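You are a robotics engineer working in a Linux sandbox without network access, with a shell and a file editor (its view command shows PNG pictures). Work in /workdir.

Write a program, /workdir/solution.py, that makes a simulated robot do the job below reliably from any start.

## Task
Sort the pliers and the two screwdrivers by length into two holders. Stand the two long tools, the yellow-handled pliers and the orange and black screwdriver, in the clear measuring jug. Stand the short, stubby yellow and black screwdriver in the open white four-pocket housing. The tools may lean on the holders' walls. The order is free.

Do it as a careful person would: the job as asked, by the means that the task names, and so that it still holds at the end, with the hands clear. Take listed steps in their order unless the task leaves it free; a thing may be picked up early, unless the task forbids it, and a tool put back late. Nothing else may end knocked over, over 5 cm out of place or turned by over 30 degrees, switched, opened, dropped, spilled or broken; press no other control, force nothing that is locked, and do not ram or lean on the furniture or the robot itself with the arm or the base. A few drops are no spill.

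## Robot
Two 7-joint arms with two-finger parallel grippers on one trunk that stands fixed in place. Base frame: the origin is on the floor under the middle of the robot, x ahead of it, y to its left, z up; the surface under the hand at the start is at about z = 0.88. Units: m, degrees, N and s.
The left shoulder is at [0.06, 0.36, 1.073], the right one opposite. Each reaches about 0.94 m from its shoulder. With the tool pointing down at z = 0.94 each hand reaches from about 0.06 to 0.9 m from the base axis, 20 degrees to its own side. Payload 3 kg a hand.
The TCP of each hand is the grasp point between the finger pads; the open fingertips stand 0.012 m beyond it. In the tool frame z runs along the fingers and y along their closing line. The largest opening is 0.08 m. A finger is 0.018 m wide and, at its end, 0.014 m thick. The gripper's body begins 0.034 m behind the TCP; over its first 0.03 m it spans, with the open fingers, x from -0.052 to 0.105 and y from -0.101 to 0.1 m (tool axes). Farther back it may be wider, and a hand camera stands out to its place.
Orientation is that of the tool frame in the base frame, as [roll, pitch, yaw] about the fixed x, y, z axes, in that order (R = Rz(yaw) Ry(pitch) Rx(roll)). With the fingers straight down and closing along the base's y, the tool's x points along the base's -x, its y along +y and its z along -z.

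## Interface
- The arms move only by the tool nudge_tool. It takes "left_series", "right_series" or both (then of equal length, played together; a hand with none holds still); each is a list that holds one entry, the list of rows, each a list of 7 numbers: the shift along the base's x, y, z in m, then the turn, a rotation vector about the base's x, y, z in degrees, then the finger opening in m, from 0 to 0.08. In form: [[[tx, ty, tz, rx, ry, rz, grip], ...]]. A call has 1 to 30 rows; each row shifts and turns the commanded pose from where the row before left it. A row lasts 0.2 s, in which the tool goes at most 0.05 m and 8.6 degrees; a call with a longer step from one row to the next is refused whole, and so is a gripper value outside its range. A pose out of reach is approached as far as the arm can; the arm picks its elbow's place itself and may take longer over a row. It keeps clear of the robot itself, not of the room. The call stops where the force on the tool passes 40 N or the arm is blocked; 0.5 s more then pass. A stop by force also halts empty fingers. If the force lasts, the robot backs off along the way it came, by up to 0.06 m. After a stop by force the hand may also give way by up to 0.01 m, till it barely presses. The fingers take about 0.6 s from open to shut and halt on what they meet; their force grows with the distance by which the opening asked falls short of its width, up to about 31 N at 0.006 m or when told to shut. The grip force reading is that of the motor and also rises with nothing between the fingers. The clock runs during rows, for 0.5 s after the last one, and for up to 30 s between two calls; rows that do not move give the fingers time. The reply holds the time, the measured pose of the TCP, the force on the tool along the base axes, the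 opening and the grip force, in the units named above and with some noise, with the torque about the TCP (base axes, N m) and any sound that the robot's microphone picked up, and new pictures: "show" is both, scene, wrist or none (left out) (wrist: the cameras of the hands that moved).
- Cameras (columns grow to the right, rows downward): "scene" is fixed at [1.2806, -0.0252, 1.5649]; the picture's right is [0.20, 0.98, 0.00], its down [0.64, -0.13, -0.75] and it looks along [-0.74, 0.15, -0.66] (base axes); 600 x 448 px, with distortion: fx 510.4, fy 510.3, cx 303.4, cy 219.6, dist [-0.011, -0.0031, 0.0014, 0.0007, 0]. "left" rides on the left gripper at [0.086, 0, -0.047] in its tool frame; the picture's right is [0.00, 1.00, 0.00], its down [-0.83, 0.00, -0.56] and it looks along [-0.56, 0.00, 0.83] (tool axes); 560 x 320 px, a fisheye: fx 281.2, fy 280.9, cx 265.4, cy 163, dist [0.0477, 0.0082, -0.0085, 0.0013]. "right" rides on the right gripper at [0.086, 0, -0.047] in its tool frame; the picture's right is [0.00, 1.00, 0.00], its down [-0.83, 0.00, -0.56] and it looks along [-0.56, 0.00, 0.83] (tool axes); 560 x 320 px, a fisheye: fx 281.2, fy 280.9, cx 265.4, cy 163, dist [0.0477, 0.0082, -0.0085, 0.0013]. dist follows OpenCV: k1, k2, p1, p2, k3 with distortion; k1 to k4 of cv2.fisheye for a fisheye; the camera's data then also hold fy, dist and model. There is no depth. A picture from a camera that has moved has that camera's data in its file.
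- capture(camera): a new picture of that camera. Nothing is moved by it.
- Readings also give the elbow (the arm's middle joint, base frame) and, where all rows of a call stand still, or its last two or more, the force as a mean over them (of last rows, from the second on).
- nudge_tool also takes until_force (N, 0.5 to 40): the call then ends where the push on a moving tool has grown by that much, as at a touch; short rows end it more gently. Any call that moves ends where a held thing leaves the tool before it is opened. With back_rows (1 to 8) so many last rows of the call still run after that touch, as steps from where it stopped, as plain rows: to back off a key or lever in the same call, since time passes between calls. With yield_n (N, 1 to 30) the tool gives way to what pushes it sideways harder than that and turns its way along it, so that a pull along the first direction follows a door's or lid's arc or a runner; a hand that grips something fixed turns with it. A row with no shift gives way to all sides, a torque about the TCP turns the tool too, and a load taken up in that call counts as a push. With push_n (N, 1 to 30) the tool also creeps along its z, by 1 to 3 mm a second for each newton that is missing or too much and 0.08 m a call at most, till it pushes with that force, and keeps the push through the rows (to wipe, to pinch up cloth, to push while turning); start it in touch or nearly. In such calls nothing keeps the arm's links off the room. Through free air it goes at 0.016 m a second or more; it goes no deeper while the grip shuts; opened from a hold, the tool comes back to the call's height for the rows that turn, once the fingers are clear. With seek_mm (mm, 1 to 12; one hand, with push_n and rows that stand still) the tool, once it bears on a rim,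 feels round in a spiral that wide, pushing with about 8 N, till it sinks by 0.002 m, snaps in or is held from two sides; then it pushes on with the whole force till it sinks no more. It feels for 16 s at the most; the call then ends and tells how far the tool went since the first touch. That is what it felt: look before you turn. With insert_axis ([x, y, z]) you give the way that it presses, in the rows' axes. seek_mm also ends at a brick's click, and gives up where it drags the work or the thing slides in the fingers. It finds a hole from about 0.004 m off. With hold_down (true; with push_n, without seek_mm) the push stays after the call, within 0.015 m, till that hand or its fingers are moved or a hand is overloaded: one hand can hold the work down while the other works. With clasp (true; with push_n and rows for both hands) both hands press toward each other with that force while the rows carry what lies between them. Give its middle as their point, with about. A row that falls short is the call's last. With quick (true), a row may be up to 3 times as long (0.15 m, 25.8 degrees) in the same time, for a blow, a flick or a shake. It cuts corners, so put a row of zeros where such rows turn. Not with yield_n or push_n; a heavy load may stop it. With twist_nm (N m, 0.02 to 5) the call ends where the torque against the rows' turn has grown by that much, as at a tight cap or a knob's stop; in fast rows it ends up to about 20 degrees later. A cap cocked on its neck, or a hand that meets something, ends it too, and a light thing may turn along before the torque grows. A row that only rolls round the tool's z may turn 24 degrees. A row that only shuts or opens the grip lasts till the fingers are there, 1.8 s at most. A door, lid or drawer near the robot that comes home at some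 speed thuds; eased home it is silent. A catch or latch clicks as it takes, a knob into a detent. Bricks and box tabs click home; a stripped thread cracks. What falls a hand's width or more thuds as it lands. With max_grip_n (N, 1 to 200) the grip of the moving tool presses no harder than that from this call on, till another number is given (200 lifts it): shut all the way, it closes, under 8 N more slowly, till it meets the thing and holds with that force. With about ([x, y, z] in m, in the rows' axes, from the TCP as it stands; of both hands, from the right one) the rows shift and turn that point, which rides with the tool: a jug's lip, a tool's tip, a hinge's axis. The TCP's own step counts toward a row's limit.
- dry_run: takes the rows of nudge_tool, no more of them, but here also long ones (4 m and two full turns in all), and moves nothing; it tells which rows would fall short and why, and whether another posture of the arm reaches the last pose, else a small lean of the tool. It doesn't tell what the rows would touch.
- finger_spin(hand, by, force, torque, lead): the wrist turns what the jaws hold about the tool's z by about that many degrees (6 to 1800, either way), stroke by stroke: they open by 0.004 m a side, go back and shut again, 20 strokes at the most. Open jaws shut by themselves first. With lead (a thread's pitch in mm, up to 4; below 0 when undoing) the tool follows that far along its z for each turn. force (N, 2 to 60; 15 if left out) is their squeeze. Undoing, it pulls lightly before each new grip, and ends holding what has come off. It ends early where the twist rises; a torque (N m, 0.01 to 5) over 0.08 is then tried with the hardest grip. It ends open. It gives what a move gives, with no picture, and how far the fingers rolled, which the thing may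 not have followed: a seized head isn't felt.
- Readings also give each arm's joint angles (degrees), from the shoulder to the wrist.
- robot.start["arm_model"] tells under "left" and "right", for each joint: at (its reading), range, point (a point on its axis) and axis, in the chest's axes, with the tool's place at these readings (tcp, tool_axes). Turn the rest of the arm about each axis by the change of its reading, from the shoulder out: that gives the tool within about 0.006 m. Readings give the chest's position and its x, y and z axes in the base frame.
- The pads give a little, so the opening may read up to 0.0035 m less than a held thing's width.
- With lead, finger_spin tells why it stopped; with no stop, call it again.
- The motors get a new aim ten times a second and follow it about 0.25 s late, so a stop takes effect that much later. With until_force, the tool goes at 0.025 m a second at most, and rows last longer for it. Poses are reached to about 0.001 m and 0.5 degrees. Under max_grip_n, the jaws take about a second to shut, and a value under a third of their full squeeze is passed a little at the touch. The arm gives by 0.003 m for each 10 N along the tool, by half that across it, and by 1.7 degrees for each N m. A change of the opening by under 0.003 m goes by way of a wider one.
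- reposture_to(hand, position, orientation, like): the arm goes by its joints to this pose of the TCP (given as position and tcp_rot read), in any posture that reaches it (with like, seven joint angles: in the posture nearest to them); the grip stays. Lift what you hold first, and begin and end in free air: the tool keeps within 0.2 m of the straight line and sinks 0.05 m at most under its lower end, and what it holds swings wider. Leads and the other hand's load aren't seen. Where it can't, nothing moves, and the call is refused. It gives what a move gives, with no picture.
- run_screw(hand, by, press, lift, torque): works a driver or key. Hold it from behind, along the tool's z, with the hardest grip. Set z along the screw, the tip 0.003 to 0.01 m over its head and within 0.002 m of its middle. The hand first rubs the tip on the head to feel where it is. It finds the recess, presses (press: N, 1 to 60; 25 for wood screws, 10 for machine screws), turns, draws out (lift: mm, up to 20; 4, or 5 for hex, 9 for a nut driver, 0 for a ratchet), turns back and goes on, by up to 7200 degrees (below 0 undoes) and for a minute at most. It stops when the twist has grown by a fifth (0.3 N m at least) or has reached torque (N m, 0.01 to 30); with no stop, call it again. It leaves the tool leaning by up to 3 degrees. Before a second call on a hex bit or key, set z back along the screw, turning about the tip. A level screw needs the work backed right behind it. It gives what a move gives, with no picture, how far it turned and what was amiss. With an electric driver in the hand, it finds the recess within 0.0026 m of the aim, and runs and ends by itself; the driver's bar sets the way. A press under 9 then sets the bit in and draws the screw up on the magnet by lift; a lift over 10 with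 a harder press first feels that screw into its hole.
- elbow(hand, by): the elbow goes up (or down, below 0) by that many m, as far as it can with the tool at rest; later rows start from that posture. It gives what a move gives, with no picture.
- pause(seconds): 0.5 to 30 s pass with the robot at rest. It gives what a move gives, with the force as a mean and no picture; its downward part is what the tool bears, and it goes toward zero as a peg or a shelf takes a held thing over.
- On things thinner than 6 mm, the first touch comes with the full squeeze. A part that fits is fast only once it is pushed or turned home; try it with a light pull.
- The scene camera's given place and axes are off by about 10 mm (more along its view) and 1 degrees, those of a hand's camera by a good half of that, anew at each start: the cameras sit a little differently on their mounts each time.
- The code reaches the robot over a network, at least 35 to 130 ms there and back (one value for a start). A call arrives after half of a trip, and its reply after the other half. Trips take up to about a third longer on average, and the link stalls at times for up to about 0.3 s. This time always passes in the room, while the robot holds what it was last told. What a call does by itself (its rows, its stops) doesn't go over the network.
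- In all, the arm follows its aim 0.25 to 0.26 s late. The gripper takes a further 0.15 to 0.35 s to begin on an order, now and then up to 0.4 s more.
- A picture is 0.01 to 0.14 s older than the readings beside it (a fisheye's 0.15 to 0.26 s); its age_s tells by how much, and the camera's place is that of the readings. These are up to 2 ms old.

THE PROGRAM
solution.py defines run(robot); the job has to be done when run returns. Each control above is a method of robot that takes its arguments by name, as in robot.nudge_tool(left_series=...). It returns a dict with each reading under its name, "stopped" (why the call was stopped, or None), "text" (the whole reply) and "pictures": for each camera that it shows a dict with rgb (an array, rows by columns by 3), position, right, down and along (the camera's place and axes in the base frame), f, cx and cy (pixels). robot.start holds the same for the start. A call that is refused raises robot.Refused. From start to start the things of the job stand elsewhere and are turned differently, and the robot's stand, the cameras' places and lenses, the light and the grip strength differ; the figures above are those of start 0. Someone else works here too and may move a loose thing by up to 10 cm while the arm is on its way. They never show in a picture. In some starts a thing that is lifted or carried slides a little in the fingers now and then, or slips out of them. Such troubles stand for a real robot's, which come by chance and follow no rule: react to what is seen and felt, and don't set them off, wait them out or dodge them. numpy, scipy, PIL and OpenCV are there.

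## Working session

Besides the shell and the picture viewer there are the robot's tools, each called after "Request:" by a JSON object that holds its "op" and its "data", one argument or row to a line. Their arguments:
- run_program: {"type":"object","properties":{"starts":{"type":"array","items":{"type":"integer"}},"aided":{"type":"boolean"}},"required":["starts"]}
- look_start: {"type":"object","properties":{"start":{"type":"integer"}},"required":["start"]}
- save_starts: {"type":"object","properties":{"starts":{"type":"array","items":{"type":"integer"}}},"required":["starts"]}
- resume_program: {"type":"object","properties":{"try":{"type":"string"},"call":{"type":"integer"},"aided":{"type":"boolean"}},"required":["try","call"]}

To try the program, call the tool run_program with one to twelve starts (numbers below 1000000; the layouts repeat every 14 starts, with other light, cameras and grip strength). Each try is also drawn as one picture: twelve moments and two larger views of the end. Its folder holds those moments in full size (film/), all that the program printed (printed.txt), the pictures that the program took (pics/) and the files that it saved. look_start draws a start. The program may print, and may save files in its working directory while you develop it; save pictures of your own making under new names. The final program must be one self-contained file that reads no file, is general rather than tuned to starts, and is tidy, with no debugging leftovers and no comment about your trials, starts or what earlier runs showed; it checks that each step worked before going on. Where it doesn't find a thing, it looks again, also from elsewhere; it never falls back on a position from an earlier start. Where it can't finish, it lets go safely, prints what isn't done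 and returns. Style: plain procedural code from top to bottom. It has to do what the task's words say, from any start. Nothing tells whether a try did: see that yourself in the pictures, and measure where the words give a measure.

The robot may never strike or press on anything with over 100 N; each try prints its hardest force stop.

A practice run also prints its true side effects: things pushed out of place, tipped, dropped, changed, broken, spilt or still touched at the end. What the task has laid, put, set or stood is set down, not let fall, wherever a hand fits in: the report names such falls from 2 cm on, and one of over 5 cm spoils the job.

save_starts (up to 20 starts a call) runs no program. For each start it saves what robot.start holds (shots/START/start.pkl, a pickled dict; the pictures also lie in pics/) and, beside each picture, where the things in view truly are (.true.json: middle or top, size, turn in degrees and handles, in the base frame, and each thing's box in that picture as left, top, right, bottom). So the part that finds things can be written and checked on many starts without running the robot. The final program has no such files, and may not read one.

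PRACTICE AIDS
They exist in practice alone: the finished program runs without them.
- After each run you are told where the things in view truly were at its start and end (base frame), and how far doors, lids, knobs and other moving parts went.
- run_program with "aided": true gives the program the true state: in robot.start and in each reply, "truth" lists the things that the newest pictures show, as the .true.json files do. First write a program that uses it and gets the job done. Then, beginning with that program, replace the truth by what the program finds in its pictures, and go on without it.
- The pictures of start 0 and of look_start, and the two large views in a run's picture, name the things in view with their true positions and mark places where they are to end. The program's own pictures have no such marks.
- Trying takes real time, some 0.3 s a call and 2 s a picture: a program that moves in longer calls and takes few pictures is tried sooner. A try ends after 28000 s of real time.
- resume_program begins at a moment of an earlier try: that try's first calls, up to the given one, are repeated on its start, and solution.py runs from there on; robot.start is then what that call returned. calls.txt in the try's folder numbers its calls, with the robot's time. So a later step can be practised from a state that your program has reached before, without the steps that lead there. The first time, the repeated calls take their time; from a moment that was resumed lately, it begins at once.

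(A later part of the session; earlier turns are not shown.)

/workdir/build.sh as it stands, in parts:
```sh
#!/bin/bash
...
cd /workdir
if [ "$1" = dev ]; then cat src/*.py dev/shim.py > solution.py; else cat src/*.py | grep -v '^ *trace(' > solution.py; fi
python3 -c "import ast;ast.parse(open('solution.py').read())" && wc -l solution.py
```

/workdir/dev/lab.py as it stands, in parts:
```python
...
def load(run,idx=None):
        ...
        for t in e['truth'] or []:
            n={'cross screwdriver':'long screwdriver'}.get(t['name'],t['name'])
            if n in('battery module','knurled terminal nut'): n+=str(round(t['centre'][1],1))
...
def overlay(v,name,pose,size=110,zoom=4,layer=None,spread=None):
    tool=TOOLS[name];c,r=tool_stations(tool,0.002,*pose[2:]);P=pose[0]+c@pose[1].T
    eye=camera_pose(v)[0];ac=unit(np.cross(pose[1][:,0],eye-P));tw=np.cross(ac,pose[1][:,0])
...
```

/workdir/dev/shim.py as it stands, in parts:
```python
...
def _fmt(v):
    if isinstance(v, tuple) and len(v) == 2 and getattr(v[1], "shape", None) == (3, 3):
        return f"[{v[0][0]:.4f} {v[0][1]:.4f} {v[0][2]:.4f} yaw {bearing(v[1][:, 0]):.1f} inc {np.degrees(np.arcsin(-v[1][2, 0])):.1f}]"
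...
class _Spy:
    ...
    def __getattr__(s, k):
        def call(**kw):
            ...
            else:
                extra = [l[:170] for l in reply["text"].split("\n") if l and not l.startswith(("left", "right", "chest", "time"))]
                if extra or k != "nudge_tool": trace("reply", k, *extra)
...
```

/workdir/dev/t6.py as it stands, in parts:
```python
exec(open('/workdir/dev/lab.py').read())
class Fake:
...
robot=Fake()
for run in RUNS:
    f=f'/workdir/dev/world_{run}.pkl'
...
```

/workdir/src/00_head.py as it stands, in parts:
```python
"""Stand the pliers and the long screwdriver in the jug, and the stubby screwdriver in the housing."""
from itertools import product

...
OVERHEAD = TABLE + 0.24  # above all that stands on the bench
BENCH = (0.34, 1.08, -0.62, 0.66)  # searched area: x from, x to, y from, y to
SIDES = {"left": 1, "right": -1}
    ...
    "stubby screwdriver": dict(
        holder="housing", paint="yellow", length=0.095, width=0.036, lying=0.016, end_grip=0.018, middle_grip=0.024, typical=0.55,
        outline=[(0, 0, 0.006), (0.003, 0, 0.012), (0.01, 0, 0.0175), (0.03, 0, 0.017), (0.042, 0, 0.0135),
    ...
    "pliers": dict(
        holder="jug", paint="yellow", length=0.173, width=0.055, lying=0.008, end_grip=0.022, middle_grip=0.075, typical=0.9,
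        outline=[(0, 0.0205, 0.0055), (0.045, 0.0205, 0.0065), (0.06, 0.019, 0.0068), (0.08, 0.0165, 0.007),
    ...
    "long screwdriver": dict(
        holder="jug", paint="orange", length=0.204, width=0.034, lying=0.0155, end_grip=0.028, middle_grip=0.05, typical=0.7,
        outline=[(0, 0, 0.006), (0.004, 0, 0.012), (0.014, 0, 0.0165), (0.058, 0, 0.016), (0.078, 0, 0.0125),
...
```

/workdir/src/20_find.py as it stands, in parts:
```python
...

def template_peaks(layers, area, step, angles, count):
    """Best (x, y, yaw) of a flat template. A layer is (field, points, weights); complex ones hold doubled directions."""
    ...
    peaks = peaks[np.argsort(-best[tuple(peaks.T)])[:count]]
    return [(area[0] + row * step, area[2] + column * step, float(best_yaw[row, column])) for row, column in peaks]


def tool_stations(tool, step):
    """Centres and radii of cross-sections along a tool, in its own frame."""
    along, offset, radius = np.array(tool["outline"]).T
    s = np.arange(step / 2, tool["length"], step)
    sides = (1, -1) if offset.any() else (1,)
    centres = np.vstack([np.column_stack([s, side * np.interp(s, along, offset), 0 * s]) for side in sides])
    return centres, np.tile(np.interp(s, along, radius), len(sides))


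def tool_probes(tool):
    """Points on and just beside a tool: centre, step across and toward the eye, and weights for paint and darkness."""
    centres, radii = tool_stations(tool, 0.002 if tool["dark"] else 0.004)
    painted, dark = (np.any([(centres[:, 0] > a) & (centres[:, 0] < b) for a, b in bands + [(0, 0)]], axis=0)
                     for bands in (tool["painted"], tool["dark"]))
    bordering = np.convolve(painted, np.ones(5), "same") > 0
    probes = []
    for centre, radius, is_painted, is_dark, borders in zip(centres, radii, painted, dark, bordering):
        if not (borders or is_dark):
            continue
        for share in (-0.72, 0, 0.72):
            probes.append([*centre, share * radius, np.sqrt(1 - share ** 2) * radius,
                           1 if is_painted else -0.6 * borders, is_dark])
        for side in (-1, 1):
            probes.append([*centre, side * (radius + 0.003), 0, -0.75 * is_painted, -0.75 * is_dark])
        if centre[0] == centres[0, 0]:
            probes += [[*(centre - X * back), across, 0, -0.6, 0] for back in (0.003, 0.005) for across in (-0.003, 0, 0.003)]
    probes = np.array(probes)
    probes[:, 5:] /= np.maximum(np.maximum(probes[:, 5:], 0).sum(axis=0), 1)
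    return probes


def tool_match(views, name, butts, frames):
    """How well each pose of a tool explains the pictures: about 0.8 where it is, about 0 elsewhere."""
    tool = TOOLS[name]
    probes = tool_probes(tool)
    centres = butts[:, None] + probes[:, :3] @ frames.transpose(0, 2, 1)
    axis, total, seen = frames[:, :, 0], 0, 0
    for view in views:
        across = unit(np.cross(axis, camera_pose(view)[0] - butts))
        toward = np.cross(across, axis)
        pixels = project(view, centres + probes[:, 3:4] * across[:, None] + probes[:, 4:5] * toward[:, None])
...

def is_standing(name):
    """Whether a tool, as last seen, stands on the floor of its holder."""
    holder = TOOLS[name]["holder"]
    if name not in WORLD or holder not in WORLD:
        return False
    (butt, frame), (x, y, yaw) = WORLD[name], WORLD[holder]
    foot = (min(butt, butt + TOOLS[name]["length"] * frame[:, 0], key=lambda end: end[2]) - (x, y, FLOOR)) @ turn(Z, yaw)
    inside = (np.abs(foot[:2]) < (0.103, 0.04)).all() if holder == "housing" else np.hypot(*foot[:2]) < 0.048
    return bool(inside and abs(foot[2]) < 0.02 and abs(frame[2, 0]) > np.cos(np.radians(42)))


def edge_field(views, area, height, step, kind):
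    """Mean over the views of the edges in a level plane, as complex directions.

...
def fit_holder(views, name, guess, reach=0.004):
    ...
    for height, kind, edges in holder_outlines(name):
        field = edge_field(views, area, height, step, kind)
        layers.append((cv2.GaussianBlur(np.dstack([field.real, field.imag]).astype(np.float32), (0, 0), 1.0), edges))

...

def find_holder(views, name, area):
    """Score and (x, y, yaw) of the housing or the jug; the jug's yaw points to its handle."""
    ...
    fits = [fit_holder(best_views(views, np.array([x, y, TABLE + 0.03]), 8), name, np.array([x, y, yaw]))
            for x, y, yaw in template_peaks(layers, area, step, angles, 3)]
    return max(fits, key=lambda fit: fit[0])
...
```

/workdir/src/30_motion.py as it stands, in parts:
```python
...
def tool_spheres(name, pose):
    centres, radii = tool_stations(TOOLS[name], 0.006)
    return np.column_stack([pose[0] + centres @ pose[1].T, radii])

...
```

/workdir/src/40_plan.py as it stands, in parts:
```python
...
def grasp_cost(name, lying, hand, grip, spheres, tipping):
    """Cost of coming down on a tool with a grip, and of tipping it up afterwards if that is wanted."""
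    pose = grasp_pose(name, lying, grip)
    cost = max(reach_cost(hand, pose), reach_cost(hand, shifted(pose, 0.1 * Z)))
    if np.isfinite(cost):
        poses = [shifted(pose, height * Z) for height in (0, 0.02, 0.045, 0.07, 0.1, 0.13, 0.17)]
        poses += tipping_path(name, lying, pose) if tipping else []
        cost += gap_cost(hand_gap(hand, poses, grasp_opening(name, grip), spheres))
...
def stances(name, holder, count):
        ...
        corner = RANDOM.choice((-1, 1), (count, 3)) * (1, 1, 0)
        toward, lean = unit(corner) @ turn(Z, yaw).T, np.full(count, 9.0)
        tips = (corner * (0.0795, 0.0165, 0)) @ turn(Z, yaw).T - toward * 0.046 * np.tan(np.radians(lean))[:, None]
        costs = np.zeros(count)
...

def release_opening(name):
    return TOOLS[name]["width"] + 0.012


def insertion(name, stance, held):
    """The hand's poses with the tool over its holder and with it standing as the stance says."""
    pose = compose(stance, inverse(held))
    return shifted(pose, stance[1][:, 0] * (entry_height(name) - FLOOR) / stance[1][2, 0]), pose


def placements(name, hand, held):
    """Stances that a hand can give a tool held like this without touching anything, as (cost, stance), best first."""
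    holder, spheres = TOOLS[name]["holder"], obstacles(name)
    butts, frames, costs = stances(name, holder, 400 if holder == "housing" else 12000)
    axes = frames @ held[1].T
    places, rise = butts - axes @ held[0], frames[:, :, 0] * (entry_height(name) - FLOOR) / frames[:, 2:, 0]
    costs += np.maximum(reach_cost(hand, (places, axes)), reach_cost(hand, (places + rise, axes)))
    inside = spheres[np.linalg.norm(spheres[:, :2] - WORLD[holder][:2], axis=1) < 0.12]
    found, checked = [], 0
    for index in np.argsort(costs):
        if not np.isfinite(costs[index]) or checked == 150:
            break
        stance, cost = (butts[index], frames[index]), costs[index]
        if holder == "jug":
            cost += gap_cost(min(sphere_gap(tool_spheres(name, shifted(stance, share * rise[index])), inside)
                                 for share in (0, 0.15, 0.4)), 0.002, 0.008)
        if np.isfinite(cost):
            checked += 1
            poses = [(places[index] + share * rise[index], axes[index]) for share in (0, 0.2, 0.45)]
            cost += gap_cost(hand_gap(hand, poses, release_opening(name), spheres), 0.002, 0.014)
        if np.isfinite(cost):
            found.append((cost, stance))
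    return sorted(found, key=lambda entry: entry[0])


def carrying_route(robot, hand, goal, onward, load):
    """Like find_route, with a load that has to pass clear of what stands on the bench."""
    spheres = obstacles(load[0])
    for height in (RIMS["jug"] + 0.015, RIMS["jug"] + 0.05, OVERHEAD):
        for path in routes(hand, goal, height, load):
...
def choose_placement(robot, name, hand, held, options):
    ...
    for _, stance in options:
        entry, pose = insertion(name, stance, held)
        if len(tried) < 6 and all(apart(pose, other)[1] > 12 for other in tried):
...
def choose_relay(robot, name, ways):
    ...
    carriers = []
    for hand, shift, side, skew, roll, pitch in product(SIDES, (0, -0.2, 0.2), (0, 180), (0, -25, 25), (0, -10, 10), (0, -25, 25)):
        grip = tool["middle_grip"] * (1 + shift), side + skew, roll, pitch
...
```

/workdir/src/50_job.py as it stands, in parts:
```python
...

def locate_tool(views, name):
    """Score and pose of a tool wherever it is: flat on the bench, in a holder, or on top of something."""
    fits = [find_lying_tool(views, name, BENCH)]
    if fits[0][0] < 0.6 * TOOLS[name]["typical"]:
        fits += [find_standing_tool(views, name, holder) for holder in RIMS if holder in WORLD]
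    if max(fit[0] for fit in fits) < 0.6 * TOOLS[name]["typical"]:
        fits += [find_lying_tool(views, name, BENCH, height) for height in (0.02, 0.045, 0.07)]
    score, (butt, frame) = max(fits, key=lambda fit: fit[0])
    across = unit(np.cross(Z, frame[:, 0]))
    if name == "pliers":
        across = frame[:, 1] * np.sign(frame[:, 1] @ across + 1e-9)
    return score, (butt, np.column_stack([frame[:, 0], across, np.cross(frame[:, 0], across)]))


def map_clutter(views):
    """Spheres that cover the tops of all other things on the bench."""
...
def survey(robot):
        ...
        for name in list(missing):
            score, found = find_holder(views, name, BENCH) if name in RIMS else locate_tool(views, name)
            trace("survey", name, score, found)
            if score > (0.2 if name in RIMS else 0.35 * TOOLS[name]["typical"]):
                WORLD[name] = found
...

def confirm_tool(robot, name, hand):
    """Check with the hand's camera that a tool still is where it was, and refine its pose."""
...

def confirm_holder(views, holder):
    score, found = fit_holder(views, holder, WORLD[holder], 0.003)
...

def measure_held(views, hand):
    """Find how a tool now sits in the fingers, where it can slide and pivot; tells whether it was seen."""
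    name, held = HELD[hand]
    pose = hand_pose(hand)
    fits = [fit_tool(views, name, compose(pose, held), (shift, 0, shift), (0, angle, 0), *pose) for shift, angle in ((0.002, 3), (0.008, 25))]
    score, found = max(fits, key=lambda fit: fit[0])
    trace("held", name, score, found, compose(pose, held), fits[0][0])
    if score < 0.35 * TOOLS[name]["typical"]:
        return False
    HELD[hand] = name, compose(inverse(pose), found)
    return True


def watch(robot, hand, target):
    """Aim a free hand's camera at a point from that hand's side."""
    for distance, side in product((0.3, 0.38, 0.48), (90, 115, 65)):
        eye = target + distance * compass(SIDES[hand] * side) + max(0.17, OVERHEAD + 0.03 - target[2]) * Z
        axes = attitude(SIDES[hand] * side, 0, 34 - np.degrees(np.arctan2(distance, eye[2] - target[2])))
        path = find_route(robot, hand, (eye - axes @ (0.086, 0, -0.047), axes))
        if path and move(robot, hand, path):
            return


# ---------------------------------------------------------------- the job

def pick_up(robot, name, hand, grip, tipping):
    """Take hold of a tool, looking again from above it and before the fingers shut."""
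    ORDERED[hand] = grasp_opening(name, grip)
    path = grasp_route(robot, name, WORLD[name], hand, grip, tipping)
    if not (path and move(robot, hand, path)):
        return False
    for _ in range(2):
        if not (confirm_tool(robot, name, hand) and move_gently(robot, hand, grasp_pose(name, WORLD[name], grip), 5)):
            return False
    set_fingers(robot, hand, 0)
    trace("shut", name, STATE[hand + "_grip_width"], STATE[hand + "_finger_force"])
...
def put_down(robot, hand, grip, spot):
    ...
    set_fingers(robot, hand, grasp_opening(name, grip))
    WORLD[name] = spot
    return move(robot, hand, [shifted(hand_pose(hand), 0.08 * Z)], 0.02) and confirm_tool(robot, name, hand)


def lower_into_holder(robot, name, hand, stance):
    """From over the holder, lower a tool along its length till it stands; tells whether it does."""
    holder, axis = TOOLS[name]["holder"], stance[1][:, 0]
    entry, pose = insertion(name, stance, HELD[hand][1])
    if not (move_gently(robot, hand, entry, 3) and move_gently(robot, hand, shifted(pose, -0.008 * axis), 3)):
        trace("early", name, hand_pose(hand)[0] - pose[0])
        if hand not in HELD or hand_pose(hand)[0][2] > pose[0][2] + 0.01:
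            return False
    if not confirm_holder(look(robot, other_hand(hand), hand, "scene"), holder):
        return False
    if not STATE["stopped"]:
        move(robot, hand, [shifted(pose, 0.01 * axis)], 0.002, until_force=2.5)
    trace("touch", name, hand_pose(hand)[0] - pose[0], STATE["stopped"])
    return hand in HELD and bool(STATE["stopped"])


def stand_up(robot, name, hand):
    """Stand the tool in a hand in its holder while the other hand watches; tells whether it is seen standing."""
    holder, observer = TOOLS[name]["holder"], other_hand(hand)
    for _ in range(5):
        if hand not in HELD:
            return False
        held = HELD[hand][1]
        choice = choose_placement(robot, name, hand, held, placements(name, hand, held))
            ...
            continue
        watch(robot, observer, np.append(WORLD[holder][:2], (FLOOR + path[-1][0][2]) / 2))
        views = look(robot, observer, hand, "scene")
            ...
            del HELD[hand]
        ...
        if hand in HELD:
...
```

```bash
cd /workdir
python3 - <<'E'
s=open('src/20_find.py').read()
a=s.index('def tool_stations');b=s.index('def is_standing')
s=s[:a]+'''def tool_stations(tool, step):
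    """Cross-sections along a tool in its own frame: centres, radii, and how the centres move as its hinge opens."""
    along, offset, radius = np.array(tool["outline"]).T
    s = np.arange(step / 2, tool["length"], step)
    sides = (1, -1) if tool["hinge"] else (1,)
    centres = np.vstack([np.column_stack([s, side * np.interp(s, along, offset), 0 * s]) for side in sides])
    levers = np.sign(centres[:, 1:2]) * np.abs(tool["hinge"] - centres[:, :1]) * Y * np.radians(1)
    return centres, np.tile(np.interp(s, along, radius), len(sides)), levers


@cache
def tool_probes(name):
    """Points on and just beside a tool: centres, levers, steps across and toward the eye, weights of paint and dark."""
    tool = TOOLS[name]
    centres, radii, levers = tool_stations(tool, 0.002 if tool["dark"] else 0.004)
    painted, dark = (np.any([(centres[:, 0] > a) & (centres[:, 0] < b) for a, b in bands + [(0, 0)]], axis=0)
                     for bands in (tool["painted"], tool["dark"]))
    bordering = np.convolve(painted, np.ones(5), "same") > 0
    probes = []
    for centre, radius, lever, is_painted, is_dark, borders in zip(centres, radii, levers, painted, dark, bordering):
        if not (borders or is_dark):
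            continue
        for share in (-0.72, 0, 0.72):
            probes.append([*centre, *lever, share * radius, np.sqrt(1 - share ** 2) * radius,
                           1 if is_painted else -0.6 * borders, is_dark])
        for side in (-1, 1):
            probes.append([*centre, *lever, side * (radius + 0.003), 0, -0.75 * is_painted, -0.75 * is_dark])
        if centre[0] == centres[0, 0]:
            probes += [[*(centre - X * back), *lever, across, 0, -0.6, 0]
                       for back in (0.003, 0.005) for across in (-0.003, 0, 0.003)]
    centres, levers, steps, weights = np.split(np.array(probes), (3, 6, 8), axis=1)
    return centres, levers, steps, weights / np.maximum(np.maximum(weights, 0).sum(axis=0), 1)


def tool_match(views, name, butts, frames, spreads):
    """How well each pose of a tool explains the pictures: about 1 where it is, about 0 elsewhere."""
    tool = TOOLS[name]
    centres, levers, steps, weights = tool_probes(name)
    centres = butts[:, None] + (centres + spreads[:, None, None] * levers) @ frames.transpose(0, 2, 1)
    axis, total, seen = frames[:, :, 0], 0, 0
    for view in views:
        across = unit(np.cross(axis, camera_pose(view)[0] - butts))
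        pixels = project(view, centres + steps @ np.stack([across, np.cross(across, axis)], axis=1))
        clear = sample(view["clear"], pixels)
        paint = (sample(view[tool["paint"]], pixels) * clear) @ weights[:, 0]
        dark = (sample(view["dark"], pixels) * clear) @ weights[:, 1]
        total = total + (paint * (0.7 + 0.5 * np.clip(dark, 0, 0.7)) if tool["dark"] else paint)
        seen = seen + clear @ np.maximum(weights[:, 0], 0)
    return total / np.maximum(seen, 0.6) / tool["typical"]


def best_views(views, point, count):
    """The views that show a point nearest, leaving out those that do not show it."""
    showing = [view for view in views if sample(view["clear"], project(view, point[None, None]))[0, 0] > 0.5]
    return sorted(showing, key=lambda view: np.linalg.norm(view["position"] - point) / view["f"])[:count] or views[:1]


def fit_tool(views, name, pose, pivot, basis, shifts, turns, opening=0, rounds=12):
    """Refine a tool's pose by shifts along and turns about a basis' axes through a pivot, and by opening its hinge."""
    def moved(offsets):
        turned = Rotation.from_rotvec(offsets[:, 3:6] @ basis.T, degrees=True).as_matrix()
        spreads = np.clip(spread_of(pose) + offsets[:, 6], 0, 16)
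        return pivot + offsets[:, :3] @ basis.T + turned @ (pose[0] - pivot), turned @ pose[1], spreads

    sizes = [*shifts, *turns, opening if TOOLS[name]["hinge"] else 0]
    score, offset = optimise(lambda offsets: tool_match(views, name, *moved(offsets)), sizes, rounds)
    return score, tuple(part[0] for part in moved(offset[None]))


def spread_of(pose):
    """By how many degrees each handle of a hinged tool stands open; a pose without that entry is shut."""
    return pose[2] if len(pose) > 2 else 0.0


def spreads_of(name):
    return (0, 4, 8, 12) if TOOLS[name]["hinge"] else (0,)


def find_lying_tool(views, name, raised=0.0):
    """Score and pose of a tool that lies on the bench, or on something about so much higher."""
    tool, step = TOOLS[name], 0.003
    height = TABLE + tool["lying"] + raised
    grid, paint, seen = level_grid(BENCH, height + 0.005, step), 0, 0
    for view in views:
        pixels = project(view, grid)
        clear = sample(view["clear"], pixels)
        paint, seen = paint + sample(view[tool["paint"]], pixels) * clear, seen + clear
    centres, levers, steps, weights = tool_probes(name)
    middle, fits = tool["painted"][-1][1] / 2, []
    for spread in spreads_of(name):
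        layer = paint / np.maximum(seen, 1), centres + spread * levers + steps[:, :1] * Y - middle * X, weights[:, 0]
        for (x, y, yaw), flip in product(template_peaks([layer], step, range(0, 360, 10), 2 if spread else 3), (0, 180)):
            pivot, frame = np.array([x, y, height]), turn(Z, yaw + flip)
            near = best_views(views, pivot, 5)
            fits.append((*fit_tool(near, name, (pivot - middle * frame[:, 0], frame, spread), pivot, frame,
                                   (0.004, 0.004, raised and 0.012), (0, raised and 15, 6), 1, 4 if raised else 3), near))
    _, pose, near = max(fits, key=lambda fit: fit[0])
    return fit_tool(near, name, pose, pose[0] + middle * pose[1][:, 0], pose[1],
                    (0.003, 0.002, raised and 0.008), (raised and 8, raised and 8, 3), 1)


def find_standing_tool(views, name, holder):
    """Score and pose of a tool that has its tip on the floor of a holder."""
    x, y, yaw = WORLD[holder]
    length, count = TOOLS[name]["length"], 5000
    room, most = ((0.095, 0.032, 0), 55) if holder == "housing" else ((0.025, 0.025, 0), 30)
    tips = (RANDOM.uniform(-1, 1, (count, 3)) * room) @ turn(Z, yaw).T + (x, y, FLOOR)
    frames = Rotation.from_euler("ZYZ", RANDOM.uniform(0, (360, most, 360), (count, 3)), degrees=True).as_matrix() @ turn(Y, 90)
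    poses = tips - length * frames[:, :, 0], frames, RANDOM.choice(spreads_of(name), count)
    near = best_views(views, np.array([x, y, RIMS[holder]]), 6)

    def refined(pose, rounds):
        level = np.column_stack([X, Y, pose[1][:, 0]])
        return fit_tool(near, name, pose, pose[0] + length * pose[1][:, 0], level, (0.005, 0.005, 0), (2.5, 2.5, 12), 2, rounds)

    fits = [refined([part[index] for part in poses], 5) for index in np.argsort(-tool_match(near, name, *poses))[:6]]
    return refined(max(fits, key=lambda fit: fit[0])[1], 12)


'''+s[b:]
s=s.replace("def template_peaks(layers, area, step, angles, count):","def template_peaks(layers, step, angles, count):").replace("(area[0] + row * step, area[2] + column * step,","(BENCH[0] + row * step, BENCH[2] + column * step,")
s=s.replace("def find_holder(views, name, area):","def find_holder(views, name):").replace('''        field = edge_field(views, area, height, step, kind)
        layers.append((ndimage''','''        field = edge_field(views, BENCH, height, step, kind)
        layers.append((ndimage''').replace("template_peaks(layers, area, step, angles, 3)","template_peaks(layers, step, angles, 3)")
s=s.replace("(butt, frame), (x, y, yaw) = WORLD[name], WORLD[holder]","(butt, frame), (x, y, yaw) = WORLD[name][:2], WORLD[holder]")
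open('src/20_find.py','w').write(s)
s=open('src/00_head.py').read()
s=s.replace("from itertools","from functools import cache\nfrom itertools")
s=s.replace("typical=0.55,","typical=0.55, hinge=0,").replace("typical=0.7,","typical=0.7, hinge=0,").replace("typical=0.9,","typical=0.9, hinge=0.138,")
open('src/00_head.py','w').write(s)
s=open('src/30_motion.py').read()
s=s.replace('''    centres, radii = tool_stations(TOOLS[name], 0.006)
    return np.column_stack([pose[0] + centres @ pose[1].T, radii])''','''    centres, radii, levers = tool_stations(TOOLS[name], 0.006)
    return np.column_stack([pose[0] + (centres + spread_of(pose) * levers) @ pose[1].T, radii])''')
open('src/30_motion.py','w').write(s)
s=open('dev/lab.py').read()
s=s.replace("c,r=tool_stations(tool,0.002,*pose[2:]);","c,r,lv=tool_stations(tool,0.002);c=c+lv*spread_of(pose);")
open('dev/lab.py','w').write(s)
E
cat > dev/t7.py <<'E'
exec(open('/workdir/dev/lab.py').read())
V,T=load('008_start20');WORLD.update(V[35]['world']);ims=[]
def rep(name,s,p,v):
    t=[t for t in v['truth'] if t['name'].split()[0]==name.split()[0].replace('long','cross')][0]
    print(name,round(s,2),'spread',round(float(p[2]),1),'inc',round(np.degrees(np.arcsin(-p[1][2,0]))),round(bearing(p[1][:,0])),'dT',((p[0]+p[1][:,0]*TOOLS[name]['length']/2-t['centre'])*1000).round(), 'tip',(p[0]+p[1][:,0]*TOOLS[name]['length']).round(3))
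for h in (0.125,0.138,0.15):
  TOOLS['pliers']['hinge']=h;tool_probes.cache_clear()
  for vs in (V[35:38],V[49:62]):
    t0=time.time();s,p=find_standing_tool(vs,'pliers','jug');rep('pliers',s,p,vs[-1])
    if h==0.138: ims+=[overlay(v,'pliers',p,190,2) for v in best_views(vs,p[0],3)[-2:]]
for n,vs in (('stubby screwdriver',V[24:27]),('stubby screwdriver',V[49:62]),('long screwdriver',V[46:49]),('long screwdriver',V[49:62])):
    t0=time.time();s,p=find_standing_tool(vs,n,TOOLS[n]['holder']);rep(n,s,p,vs[-1]);print(time.time()-t0)
    ims+=[overlay(v,n,p,127,3) for v in best_views(vs,p[0],2)[-1:]]
for n in TOOLS:
    t0=time.time();print(n,[round(find_lying_tool(V[49:62],n,r)[0],2) for r in(0,.02,.045,.07)],time.time()-t0,round(find_standing_tool(V[49:62],n,'jug' if n[0]=='s' else 'housing')[0],2))
mont(ims,4)
E
python3 dev/t7.py
```

```text
pliers 0.83 spread 11.6 inc 87 -93 dT [12. -9.  4.] tip [0.783 0.118 0.884]
pliers 0.78 spread 14.3 inc 89 -144 dT [ 12. -13.   4.] tip [0.781 0.117 0.884]
pliers 0.83 spread 10.2 inc 87 -103 dT [ 12. -10.   4.] tip [0.781 0.116 0.884]
pliers 0.79 spread 12.5 inc 89 -174 dT [ 12. -12.   4.] tip [0.781 0.118 0.884]
pliers 0.82 spread 8.7 inc 85 -105 dT [ 11. -10.   4.] tip [0.78  0.115 0.884]
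pliers 0.79 spread 11.1 inc 89 156 dT [ 11. -12.   4.] tip [0.78  0.12  0.884]
stubby screwdriver 0.93 spread 0.0 inc 72 -15 dT [-1.  5.  5.] tip [ 0.666 -0.08   0.884]
0.16369891166687012
stubby screwdriver 0.77 spread 0.0 inc 50 -78 dT [ 0.  1. -4.] tip [ 0.659 -0.11   0.884]
0.38608670234680176
long screwdriver 0.91 spread 0.0 inc 79 -79 dT [-2.  3. -1.] tip [0.768 0.101 0.884]
0.39447474479675293
long screwdriver 0.79 spread 0.0 inc 79 -60 dT [ 2.  6. -1.] tip [0.777 0.108 0.884]
0.6501851081848145
stubby screwdriver [0.36, 0.52, 0.61, 0.54] 1.2908494472503662 0.27
pliers [0.41, 0.46, 0.51, 0.29] 4.509413719177246 0.36
long screwdriver [0.15, 0.24, 0.21, 0.45] 1.4164693355560303 0.08
```

View /workdir/dev/m0.png

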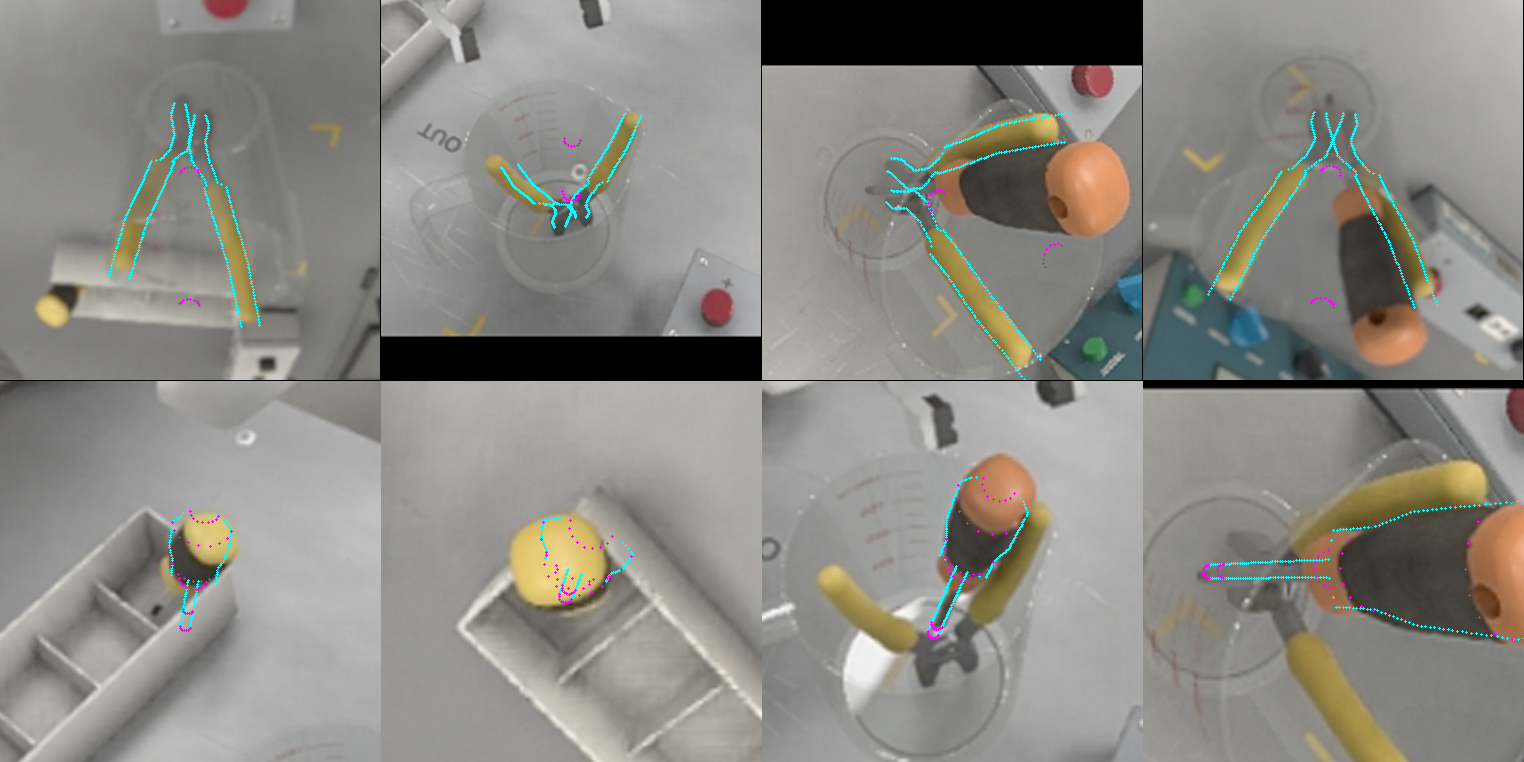

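```bash
cd /workdir; python3 - <<'E'
s=open('src/20_find.py').read()
a=s.index('def tool_match');b=s.index('def best_views')
s=s[:a]+'''def cap_match(view, tool, butts, axes):
    """How well a picture shows the painted end of a screwdriver's handle as a disc, and how much of that is seen."""
    ring = compass(np.arange(0, 360, 30))[:, :2]
    steps = np.vstack([0.3 * ring, 0.72 * ring, 1.2 * ring]) * tool["width"] / 2
    weights = np.repeat((1 / 36, 1 / 18, -1 / 14), len(ring))
    sight = unit(butts - camera_pose(view)[0])
    across = unit(np.cross(sight, view["down"]))
    pixels = project(view, (butts + 0.007 * axes)[:, None] + steps @ np.stack([across, np.cross(sight, across)], axis=1))
    clear = sample(view["clear"], pixels)
    return (sample(view[tool["paint"]], pixels) * clear) @ weights, clear @ np.maximum(weights, 0)


def tool_match(views, name, butts, frames, spreads):
    """How well each pose of a tool explains the pictures: about 1 where it is, about 0 elsewhere."""
    tool = TOOLS[name]
    centres, levers, steps, weights = tool_probes(name)
    centres = butts[:, None] + (centres + spreads[:, None, None] * levers) @ frames.transpose(0, 2, 1)
    axes, total = frames[:, :, 0], 0
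    for view in views:
        sight = unit(butts - camera_pose(view)[0])
        across = unit(np.cross(sight, axes))
        pixels = project(view, centres + steps @ np.stack([across, np.cross(across, axes)], axis=1))
        clear = sample(view["clear"], pixels)
        match = (sample(view[tool["paint"]], pixels) * clear) @ weights[:, 0] / tool["typical"]
        if tool["dark"]:
            match *= 0.7 + 0.5 * np.clip((sample(view["dark"], pixels) * clear) @ weights[:, 1], 0, 0.7)
        result = np.array([match, clear @ np.maximum(weights[:, 0], 0)])
        end_on = ramp((sight * axes).sum(axis=1), 0.7, 0.9) * (not tool["hinge"])
        total = total + result + (end_on * (cap_match(view, tool, butts, axes) - result) if end_on.any() else 0)
    return total[0] / np.maximum(total[1], 0.6)


'''+s[b:]
a=s.index('def is_standing');b=s.index('def edge_field')
s=s[:a]+'''def is_standing(name):
    """Whether a tool, as last seen, stands in its holder."""
    holder = TOOLS[name]["holder"]
    if name not in WORLD or holder not in WORLD:
        return False
    (butt, frame), (x, y, yaw) = WORLD[name][:2], WORLD[holder]
    middle = (butt + TOOLS[name]["length"] / 2 * frame[:, 0] - (x, y, 0)) @ turn(Z, yaw)
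    inside = (np.abs(middle[:2]) < (0.1, 0.037)).all() if holder == "housing" else np.hypot(*middle[:2]) < 0.052
    return bool(inside and -frame[2, 0] > np.cos(np.radians(45)))


'''+s[b:]
open('src/20_find.py','w').write(s)
E
python3 dev/t7.py
```

```text
pliers 0.83 spread 11.6 inc 87 -93 dT [12. -9.  4.] tip [0.783 0.118 0.884]
pliers 0.78 spread 14.3 inc 89 -144 dT [ 12. -13.   4.] tip [0.781 0.117 0.884]
pliers 0.83 spread 10.2 inc 87 -103 dT [ 12. -10.   4.] tip [0.781 0.116 0.884]
pliers 0.79 spread 12.5 inc 89 -174 dT [ 12. -12.   4.] tip [0.781 0.118 0.884]
pliers 0.82 spread 8.7 inc 85 -105 dT [ 11. -10.   4.] tip [0.78  0.115 0.884]
pliers 0.79 spread 11.1 inc 89 156 dT [ 11. -12.   4.] tip [0.78  0.12  0.884]
stubby screwdriver 0.98 spread 0.0 inc 61 -65 dT [ 0. -2.  1.] tip [ 0.662 -0.104  0.884]
0.19036650657653809
stubby screwdriver 1.1 spread 0.0 inc 65 -41 dT [2. 3. 3.] tip [ 0.668 -0.091  0.884]
0.49057579040527344
long screwdriver 1.07 spread 0.0 inc 80 -66 dT [ 2.  9. -0.] tip [0.775 0.111 0.884]
0.4256279468536377
long screwdriver 0.9 spread 0.0 inc 79 -63 dT [ 2.  6. -1.] tip [0.777 0.107 0.884]
0.7269620895385742
stubby screwdriver [0.36, 0.52, 1.0, 1.03] 1.3040275573730469 0.34
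pliers [0.41, 0.46, 0.51, 0.29] 4.201764345169067 0.36
long screwdriver [0.15, 0.23, 0.26, 0.45] 1.3693945407867432 0.07
```

```bash
cd /workdir; python3 - <<'E'
s=open('src/50_job.py').read()
def rep(a,b,cnt=1):
    global s
    assert s.count(a)>=1,a
    s=s.replace(a,b)
a=s.index('def locate_tool');b=s.index('def map_clutter')
s=s[:a]+'''def locate_tool(views, name):
    """Score and pose of a tool wherever it is: flat on the bench, in a holder, or on top of something."""
    fits = [find_lying_tool(views, name)]
    if fits[0][0] < 0.8:
        fits += [find_standing_tool(views, name, holder) for holder in RIMS if holder in WORLD]
    if max(fit[0] for fit in fits) < 0.7:
        fits += [find_lying_tool(views, name, height) for height in (0.02, 0.045, 0.07)]
    score, (butt, frame, spread) = max(fits, key=lambda fit: fit[0])
    across = unit(np.cross(Z, frame[:, 0]))
    if TOOLS[name]["hinge"]:
        across = frame[:, 1] * np.sign(frame[:, 1] @ across + 1e-9)
    return score, (butt, np.column_stack([frame[:, 0], across, np.cross(frame[:, 0], across)]), spread)


'''+s[b:]
rep('find_holder(views, name, BENCH)','find_holder(views, name)')
rep('(0.2 if name in RIMS else 0.35 * TOOLS[name]["typical"])','(0.2 if name in RIMS else 0.55)')
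a=s.index('def confirm_tool');b=s.index('def confirm_holder')
s=s[:a]+'''def confirm_tool(robot, name, hand, tolerance):
    """Look with a hand's camera whether a tool still is where it was; gives its pose as seen now, or None."""
    pose = WORLD[name]
    raised_up = pose[0][2] > TABLE + TOOLS[name]["lying"] + 0.001
    score, found = fit_tool(look(robot, hand), name, pose, pose[0] + TOOLS[name]["middle_grip"] * pose[1][:, 0], pose[1],
                            (0.004, 0.004, 0.002 * raised_up), (0, 2 * raised_up, 3), 0.5)
    distance, angle = apart(found, pose)
    trace("confirm", name, score, found, distance, angle)
    if score > 0.6 and distance < tolerance and angle < 15:
        return found
    print(f"The {name} is no longer where it was.")
    return None


'''+s[b:]
a=s.index('def measure_held');b=s.index('# ---------------------------------------------------------------- the job')
s=s[:a]+'''def measure_held(views, hand):
    """Take note if a tool has slid or pivoted in the fingers; tells whether it was seen."""
    name, held = HELD[hand]
    pose = hand_pose(hand)
    expected = compose(pose, held)
    unmoved = fit_tool(views, name, expected, *pose, (0, 0, 0), (0, 0, 0), rounds=1)[0]
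    score, found = max((fit_tool(views, name, expected, *pose, (shift, 0, shift), (0, angle, 0))
                        for shift, angle in ((0.002, 3), (0.008, 25))), key=lambda fit: fit[0])
    trace("held", name, score, found, expected, unmoved)
    if score > max(0.55, 1.2 * unmoved):
        print(f"The {name} has shifted in the fingers.")
        HELD[hand] = name, compose(inverse(pose), found)
    return score > 0.55


def watch(robot, hand, target):
    """Aim a free hand's camera at a point from its own side, if it can be along the other hand's closing line."""
    sideways = np.clip(SIDES[hand] * bearing(hand_pose(other_hand(hand))[1][:, 1]) % 180, 60, 135)
    for distance, side in product((0.3, 0.38, 0.48), (sideways, 95, 120)):
        eye = target + distance * compass(SIDES[hand] * side) + max(0.17, OVERHEAD + 0.03 - target[2]) * Z
        axes = attitude(SIDES[hand] * side, 0, 34 - np.degrees(np.arctan2(distance, eye[2] - target[2])))
        pose = eye - axes @ (0.086, 0, -0.047), axes
        path = np.isfinite(reach_cost(hand, pose)) and find_route(robot, hand, pose)
        if path and move(robot, hand, path):
            return


'''+s[b:]
rep('''    if not (path and move(robot, hand, path)):
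        return False
    for _ in range(2):
        if not (confirm_tool(robot, name, hand) and move_gently(robot, hand, grasp_pose(name, WORLD[name], grip), 5)):
            return False
    set_fingers''','''    seen = path and move(robot, hand, path) and confirm_tool(robot, name, hand, 0.015)
    if not seen:
        return False
    WORLD[name] = seen
    if not (move_gently(robot, hand, grasp_pose(name, seen, grip), 5) and confirm_tool(robot, name, hand, 0.008)):
        return False
    set_fingers''')
rep('''    WORLD[name] = spot
    return move(robot, hand, [shifted(hand_pose(hand), 0.08 * Z)], 0.02) and confirm_tool(robot, name, hand)
''','''    WORLD[name] = spot
    seen = move(robot, hand, [shifted(hand_pose(hand), 0.1 * Z)], 0.02) and confirm_tool(robot, name, hand, 0.02)
    WORLD[name] = seen or spot
    return bool(seen)
''')
a=s.index('def lower_into_holder');b=s.index('def stand_up')
s=s[:a]+'''def lower_into_holder(robot, name, hand, stance):
    """From over its holder, lower a tool along its length till it is felt to stand; tells whether it does."""
    holder, axis = TOOLS[name]["holder"], stance[1][:, 0]
    entry, down, leaning = insertion(name, stance, HELD[hand][1])
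    touched = not (move_gently(robot, hand, entry, 3) and move_gently(robot, hand, shifted(down, -0.008 * axis), 3))
    trace("lowered", name, hand_pose(hand)[0] - down[0], touched)
    if hand not in HELD or apart(hand_pose(hand), down)[0] > 0.014:
        return False
    if not confirm_holder(look(robot, other_hand(hand), hand, "scene"), holder):
        return False
    if not touched:
        move(robot, hand, [shifted(down, 0.012 * axis)], 0.002, until_force=2.5)
    trace("touch", name, hand_pose(hand)[0] - down[0])
    if hand not in HELD or not STATE["stopped"]:
        return False
    if holder == "housing":
        move(robot, hand, [shifted(hand_pose(hand), 0.002 * Z)])
        move(robot, hand, [shifted(hand_pose(hand), leaning[0] - down[0])], 0.002, until_force=2)
        trace("eased", name, hand_pose(hand)[0] - leaning[0])
    return hand in HELD


'''+s[b:]
rep('return score > 0.35 * TOOLS[name]["typical"] and is_standing(name)','return score > 0.55 and is_standing(name)')
rep('np.append(WORLD[holder][:2], (FLOOR + path[-1][0][2]) / 2)','np.append(WORLD[holder][:2], (FLOOR + path[-1][0][2]) / 2)')
open('src/50_job.py','w').write(s)

s=open('src/40_plan.py').read()
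rep('''    pose = grasp_pose(name, lying, grip)
    cost = max(''','''    pose = grasp_pose(name, lying, grip)
    outline = (tool_spheres(name, lying) - np.append(lying[0], 0)) @ block_diag(lying[1], 1)
    if max(abs(y) + radius for x, y, _, radius in outline if abs(x - grip[0]) < 0.012) > 0.036:
        return np.inf
    cost = max(''')
s=s.replace('''    outline = (tool_spheres(name, lying) - np.append(lying[0], 0)) @ block_diag(lying[1], 1)
    if max(abs(y) + radius for x, y, _, radius in outline if abs(x - grip[0]) < 0.012) > 0.036:
''','''    outline = tool_spheres(name, (np.zeros(3), np.eye(3), spread_of(lying)))
    if (outline[:, 1] + outline[:, 3])[np.abs(outline[:, 0] - grip[0]) < 0.012].max() > 0.036:
''')
rep("np.full(count, 9.0)","np.full(count, 13.0)");rep("(0.0795, 0.0165, 0)","(0.083, 0.02, 0)")
a=s.index('def insertion');b=s.index('def carrying_route')
s=s[:a]+'''def insertion(name, stance, held):
    """The hand's poses with the tool over its holder, down on its floor, and moved over to lean as in the stance."""
    leaning, axis = compose(stance, inverse(held)), stance[1][:, 0]
    down = shifted(leaning, (0.011 if TOOLS[name]["holder"] == "housing" else 0) * unit(axis * (1, 1, 0)))
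    return shifted(down, axis * (entry_height(name) - FLOOR) / axis[2]), down, leaning


def placements(name, hand, held):
    """Stances that a hand can give a tool held like this without touching anything, as (cost, stance), best first."""
    holder, spheres = TOOLS[name]["holder"], obstacles(name)
    butts, frames, costs = stances(name, holder, 400 if holder == "housing" else 12000)
    axes = frames @ held[1].T
    places, rise = butts - axes @ held[0], frames[:, :, 0] * (entry_height(name) - FLOOR) / frames[:, 2:, 0]
    costs += np.maximum(reach_cost(hand, (places, axes)), reach_cost(hand, (places + rise, axes)))
    inside = spheres[np.linalg.norm(spheres[:, :2] - WORLD[holder][:2], axis=1) < 0.12]
    found, checked = [], 0
    for index in np.argsort(costs):
        if not np.isfinite(costs[index]) or checked == 120:
            break
        stance, cost = (butts[index], frames[index]), costs[index]
        if holder == "jug":
            passing = np.vstack([tool_spheres(name, shifted(stance, share * rise[index])) for share in (0, 0.15, 0.4)])
            cost += gap_cost(sphere_gap(passing, inside), 0.002, 0.008)
        if np.isfinite(cost):
            checked += 1
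            entry, down, leaning = insertion(name, stance, held)
            poses = [leaning, *((place, down[1]) for place in np.linspace(down[0], entry[0], 5)),
                     shifted(entry, 0.03 * Z), shifted(entry, 0.06 * Z)]
            cost += gap_cost(hand_gap(hand, poses, TOOLS[name]["width"] + RELEASE, spheres), 0.002, 0.014)
        if np.isfinite(cost):
            found.append((cost, stance))
    return sorted(found, key=lambda entry: entry[0])


'''+s[b:]
rep('''def release_opening(name):
    return TOOLS[name]["width"] + 0.012


''','')
rep("entry, pose = insertion(name, stance, held)","entry, pose, _ = insertion(name, stance, held)")
rep("(0, -0.2, 0.2), (0, 180)","(0, -0.2, 0.2, 0.35), (0, 180)")
open('src/40_plan.py','w').write(s)
s=open('src/00_head.py').read()
rep("BENCH = (","RELEASE = 0.012  # by how much the fingers open to let go in a holder\nBENCH = (")
open('src/00_head.py','w').write(s)
s=open('src/50_job.py').read()
rep('STATE[hand + "_grip_width"] + 0.012','STATE[hand + "_grip_width"] + RELEASE')
open('src/50_job.py','w').write(s)
s=open('dev/shim.py').read()
rep('''len(v) == 2 and getattr(v[1], "shape", None) == (3, 3):''','''len(v) in (2, 3) and getattr(v[1], "shape", None) == (3, 3):''')
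rep(''':.1f}]"''',''':.1f}" + (f" sp {v[2]:.1f}]" if len(v) > 2 and v[2] else "]")''')
rep('extra = [l[:170] for','extra = [l[:100] for')
open('dev/shim.py','w').write(s)
E
sed -i 's/for run in RUNS:/for run in RUNS[:3]:/' dev/t6.py; python3 dev/t6.py && ./build.sh dev
```

```text
20 stubby l45:0.2+0.0 l36:0.4+0.0 l26:1.0+0.0 r45:0.0+3.9 r36:0.2+3.4 r26:0.8+2.9 -> ('l', 45) 1.0s 0.0s
20 pliers l45:2.8+inf l36:3.3+inf l26:3.3+inf r45:3.6+0.0 r36:5.2+0.0 r26:4.8+0.0 -> ('r', 45) 1.4s 0.0s
20 long s l45:1.6+0.1 l36:3.9+0.1 l26:4.5+0.0 r45:4.1+0.1 r36:4.6+0.1 r26:7.5+0.1 -> ('l', 45) 2.7s 0.0s
21 stubby l45:0.4+0.0 l36:0.6+0.0 l26:1.7+0.0 r45:0.5+1.9 r36:0.7+1.9 r26:1.7+1.9 -> ('l', 45) 1.2s 0.0s
21 pliers l45:2.4+inf l36:2.7+inf l26:3.5+inf r36:5.5+inf r26:6.6+inf RELAY ('right', array([0.075, 0.   , 0.   , 0.   ]), array([ 0.55, -0.24]), 1) -> ('l', 45) 1.5s 1.2s
21 long s l45:1.6+inf l36:2.0+inf l26:3.1+inf r45:2.2+inf r36:2.7+inf r26:4.1+inf RELAY ('left', array([ 0.05,  0.  , 10.  ,  0.  ]), array([0.59, 0.42]), -97) -> ('l', 45) 2.9s 1.3s
22 stubby l45:0.8+inf l36:1.6+inf l26:2.8+inf r45:0.2+inf r36:0.4+inf r26:0.9+inf RELAY ('left', array([0.024, 0.   , 0.   , 0.   ]), array([ 0.56, -0.02]), 151) -> ('r', 45) 1.1s 1.7s
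22 pliers l45:2.4+inf l36:2.6+inf l26:4.2+inf r45:5.2+inf r36:3.4+inf r26:4.1+inf RELAY ('right', array([0.075, 0.   , 0.   , 0.   ]), array([ 0.64, -0.2 ]), -31) -> ('l', 45) 1.4s 1.4s
22 long s l45:1.5+inf l36:2.6+inf l26:3.4+inf r45:2.0+0.0 r36:2.9+0.0 r26:3.9+0.3 -> ('r', 45) 4.7s 0.0s
1259 solution.py
```

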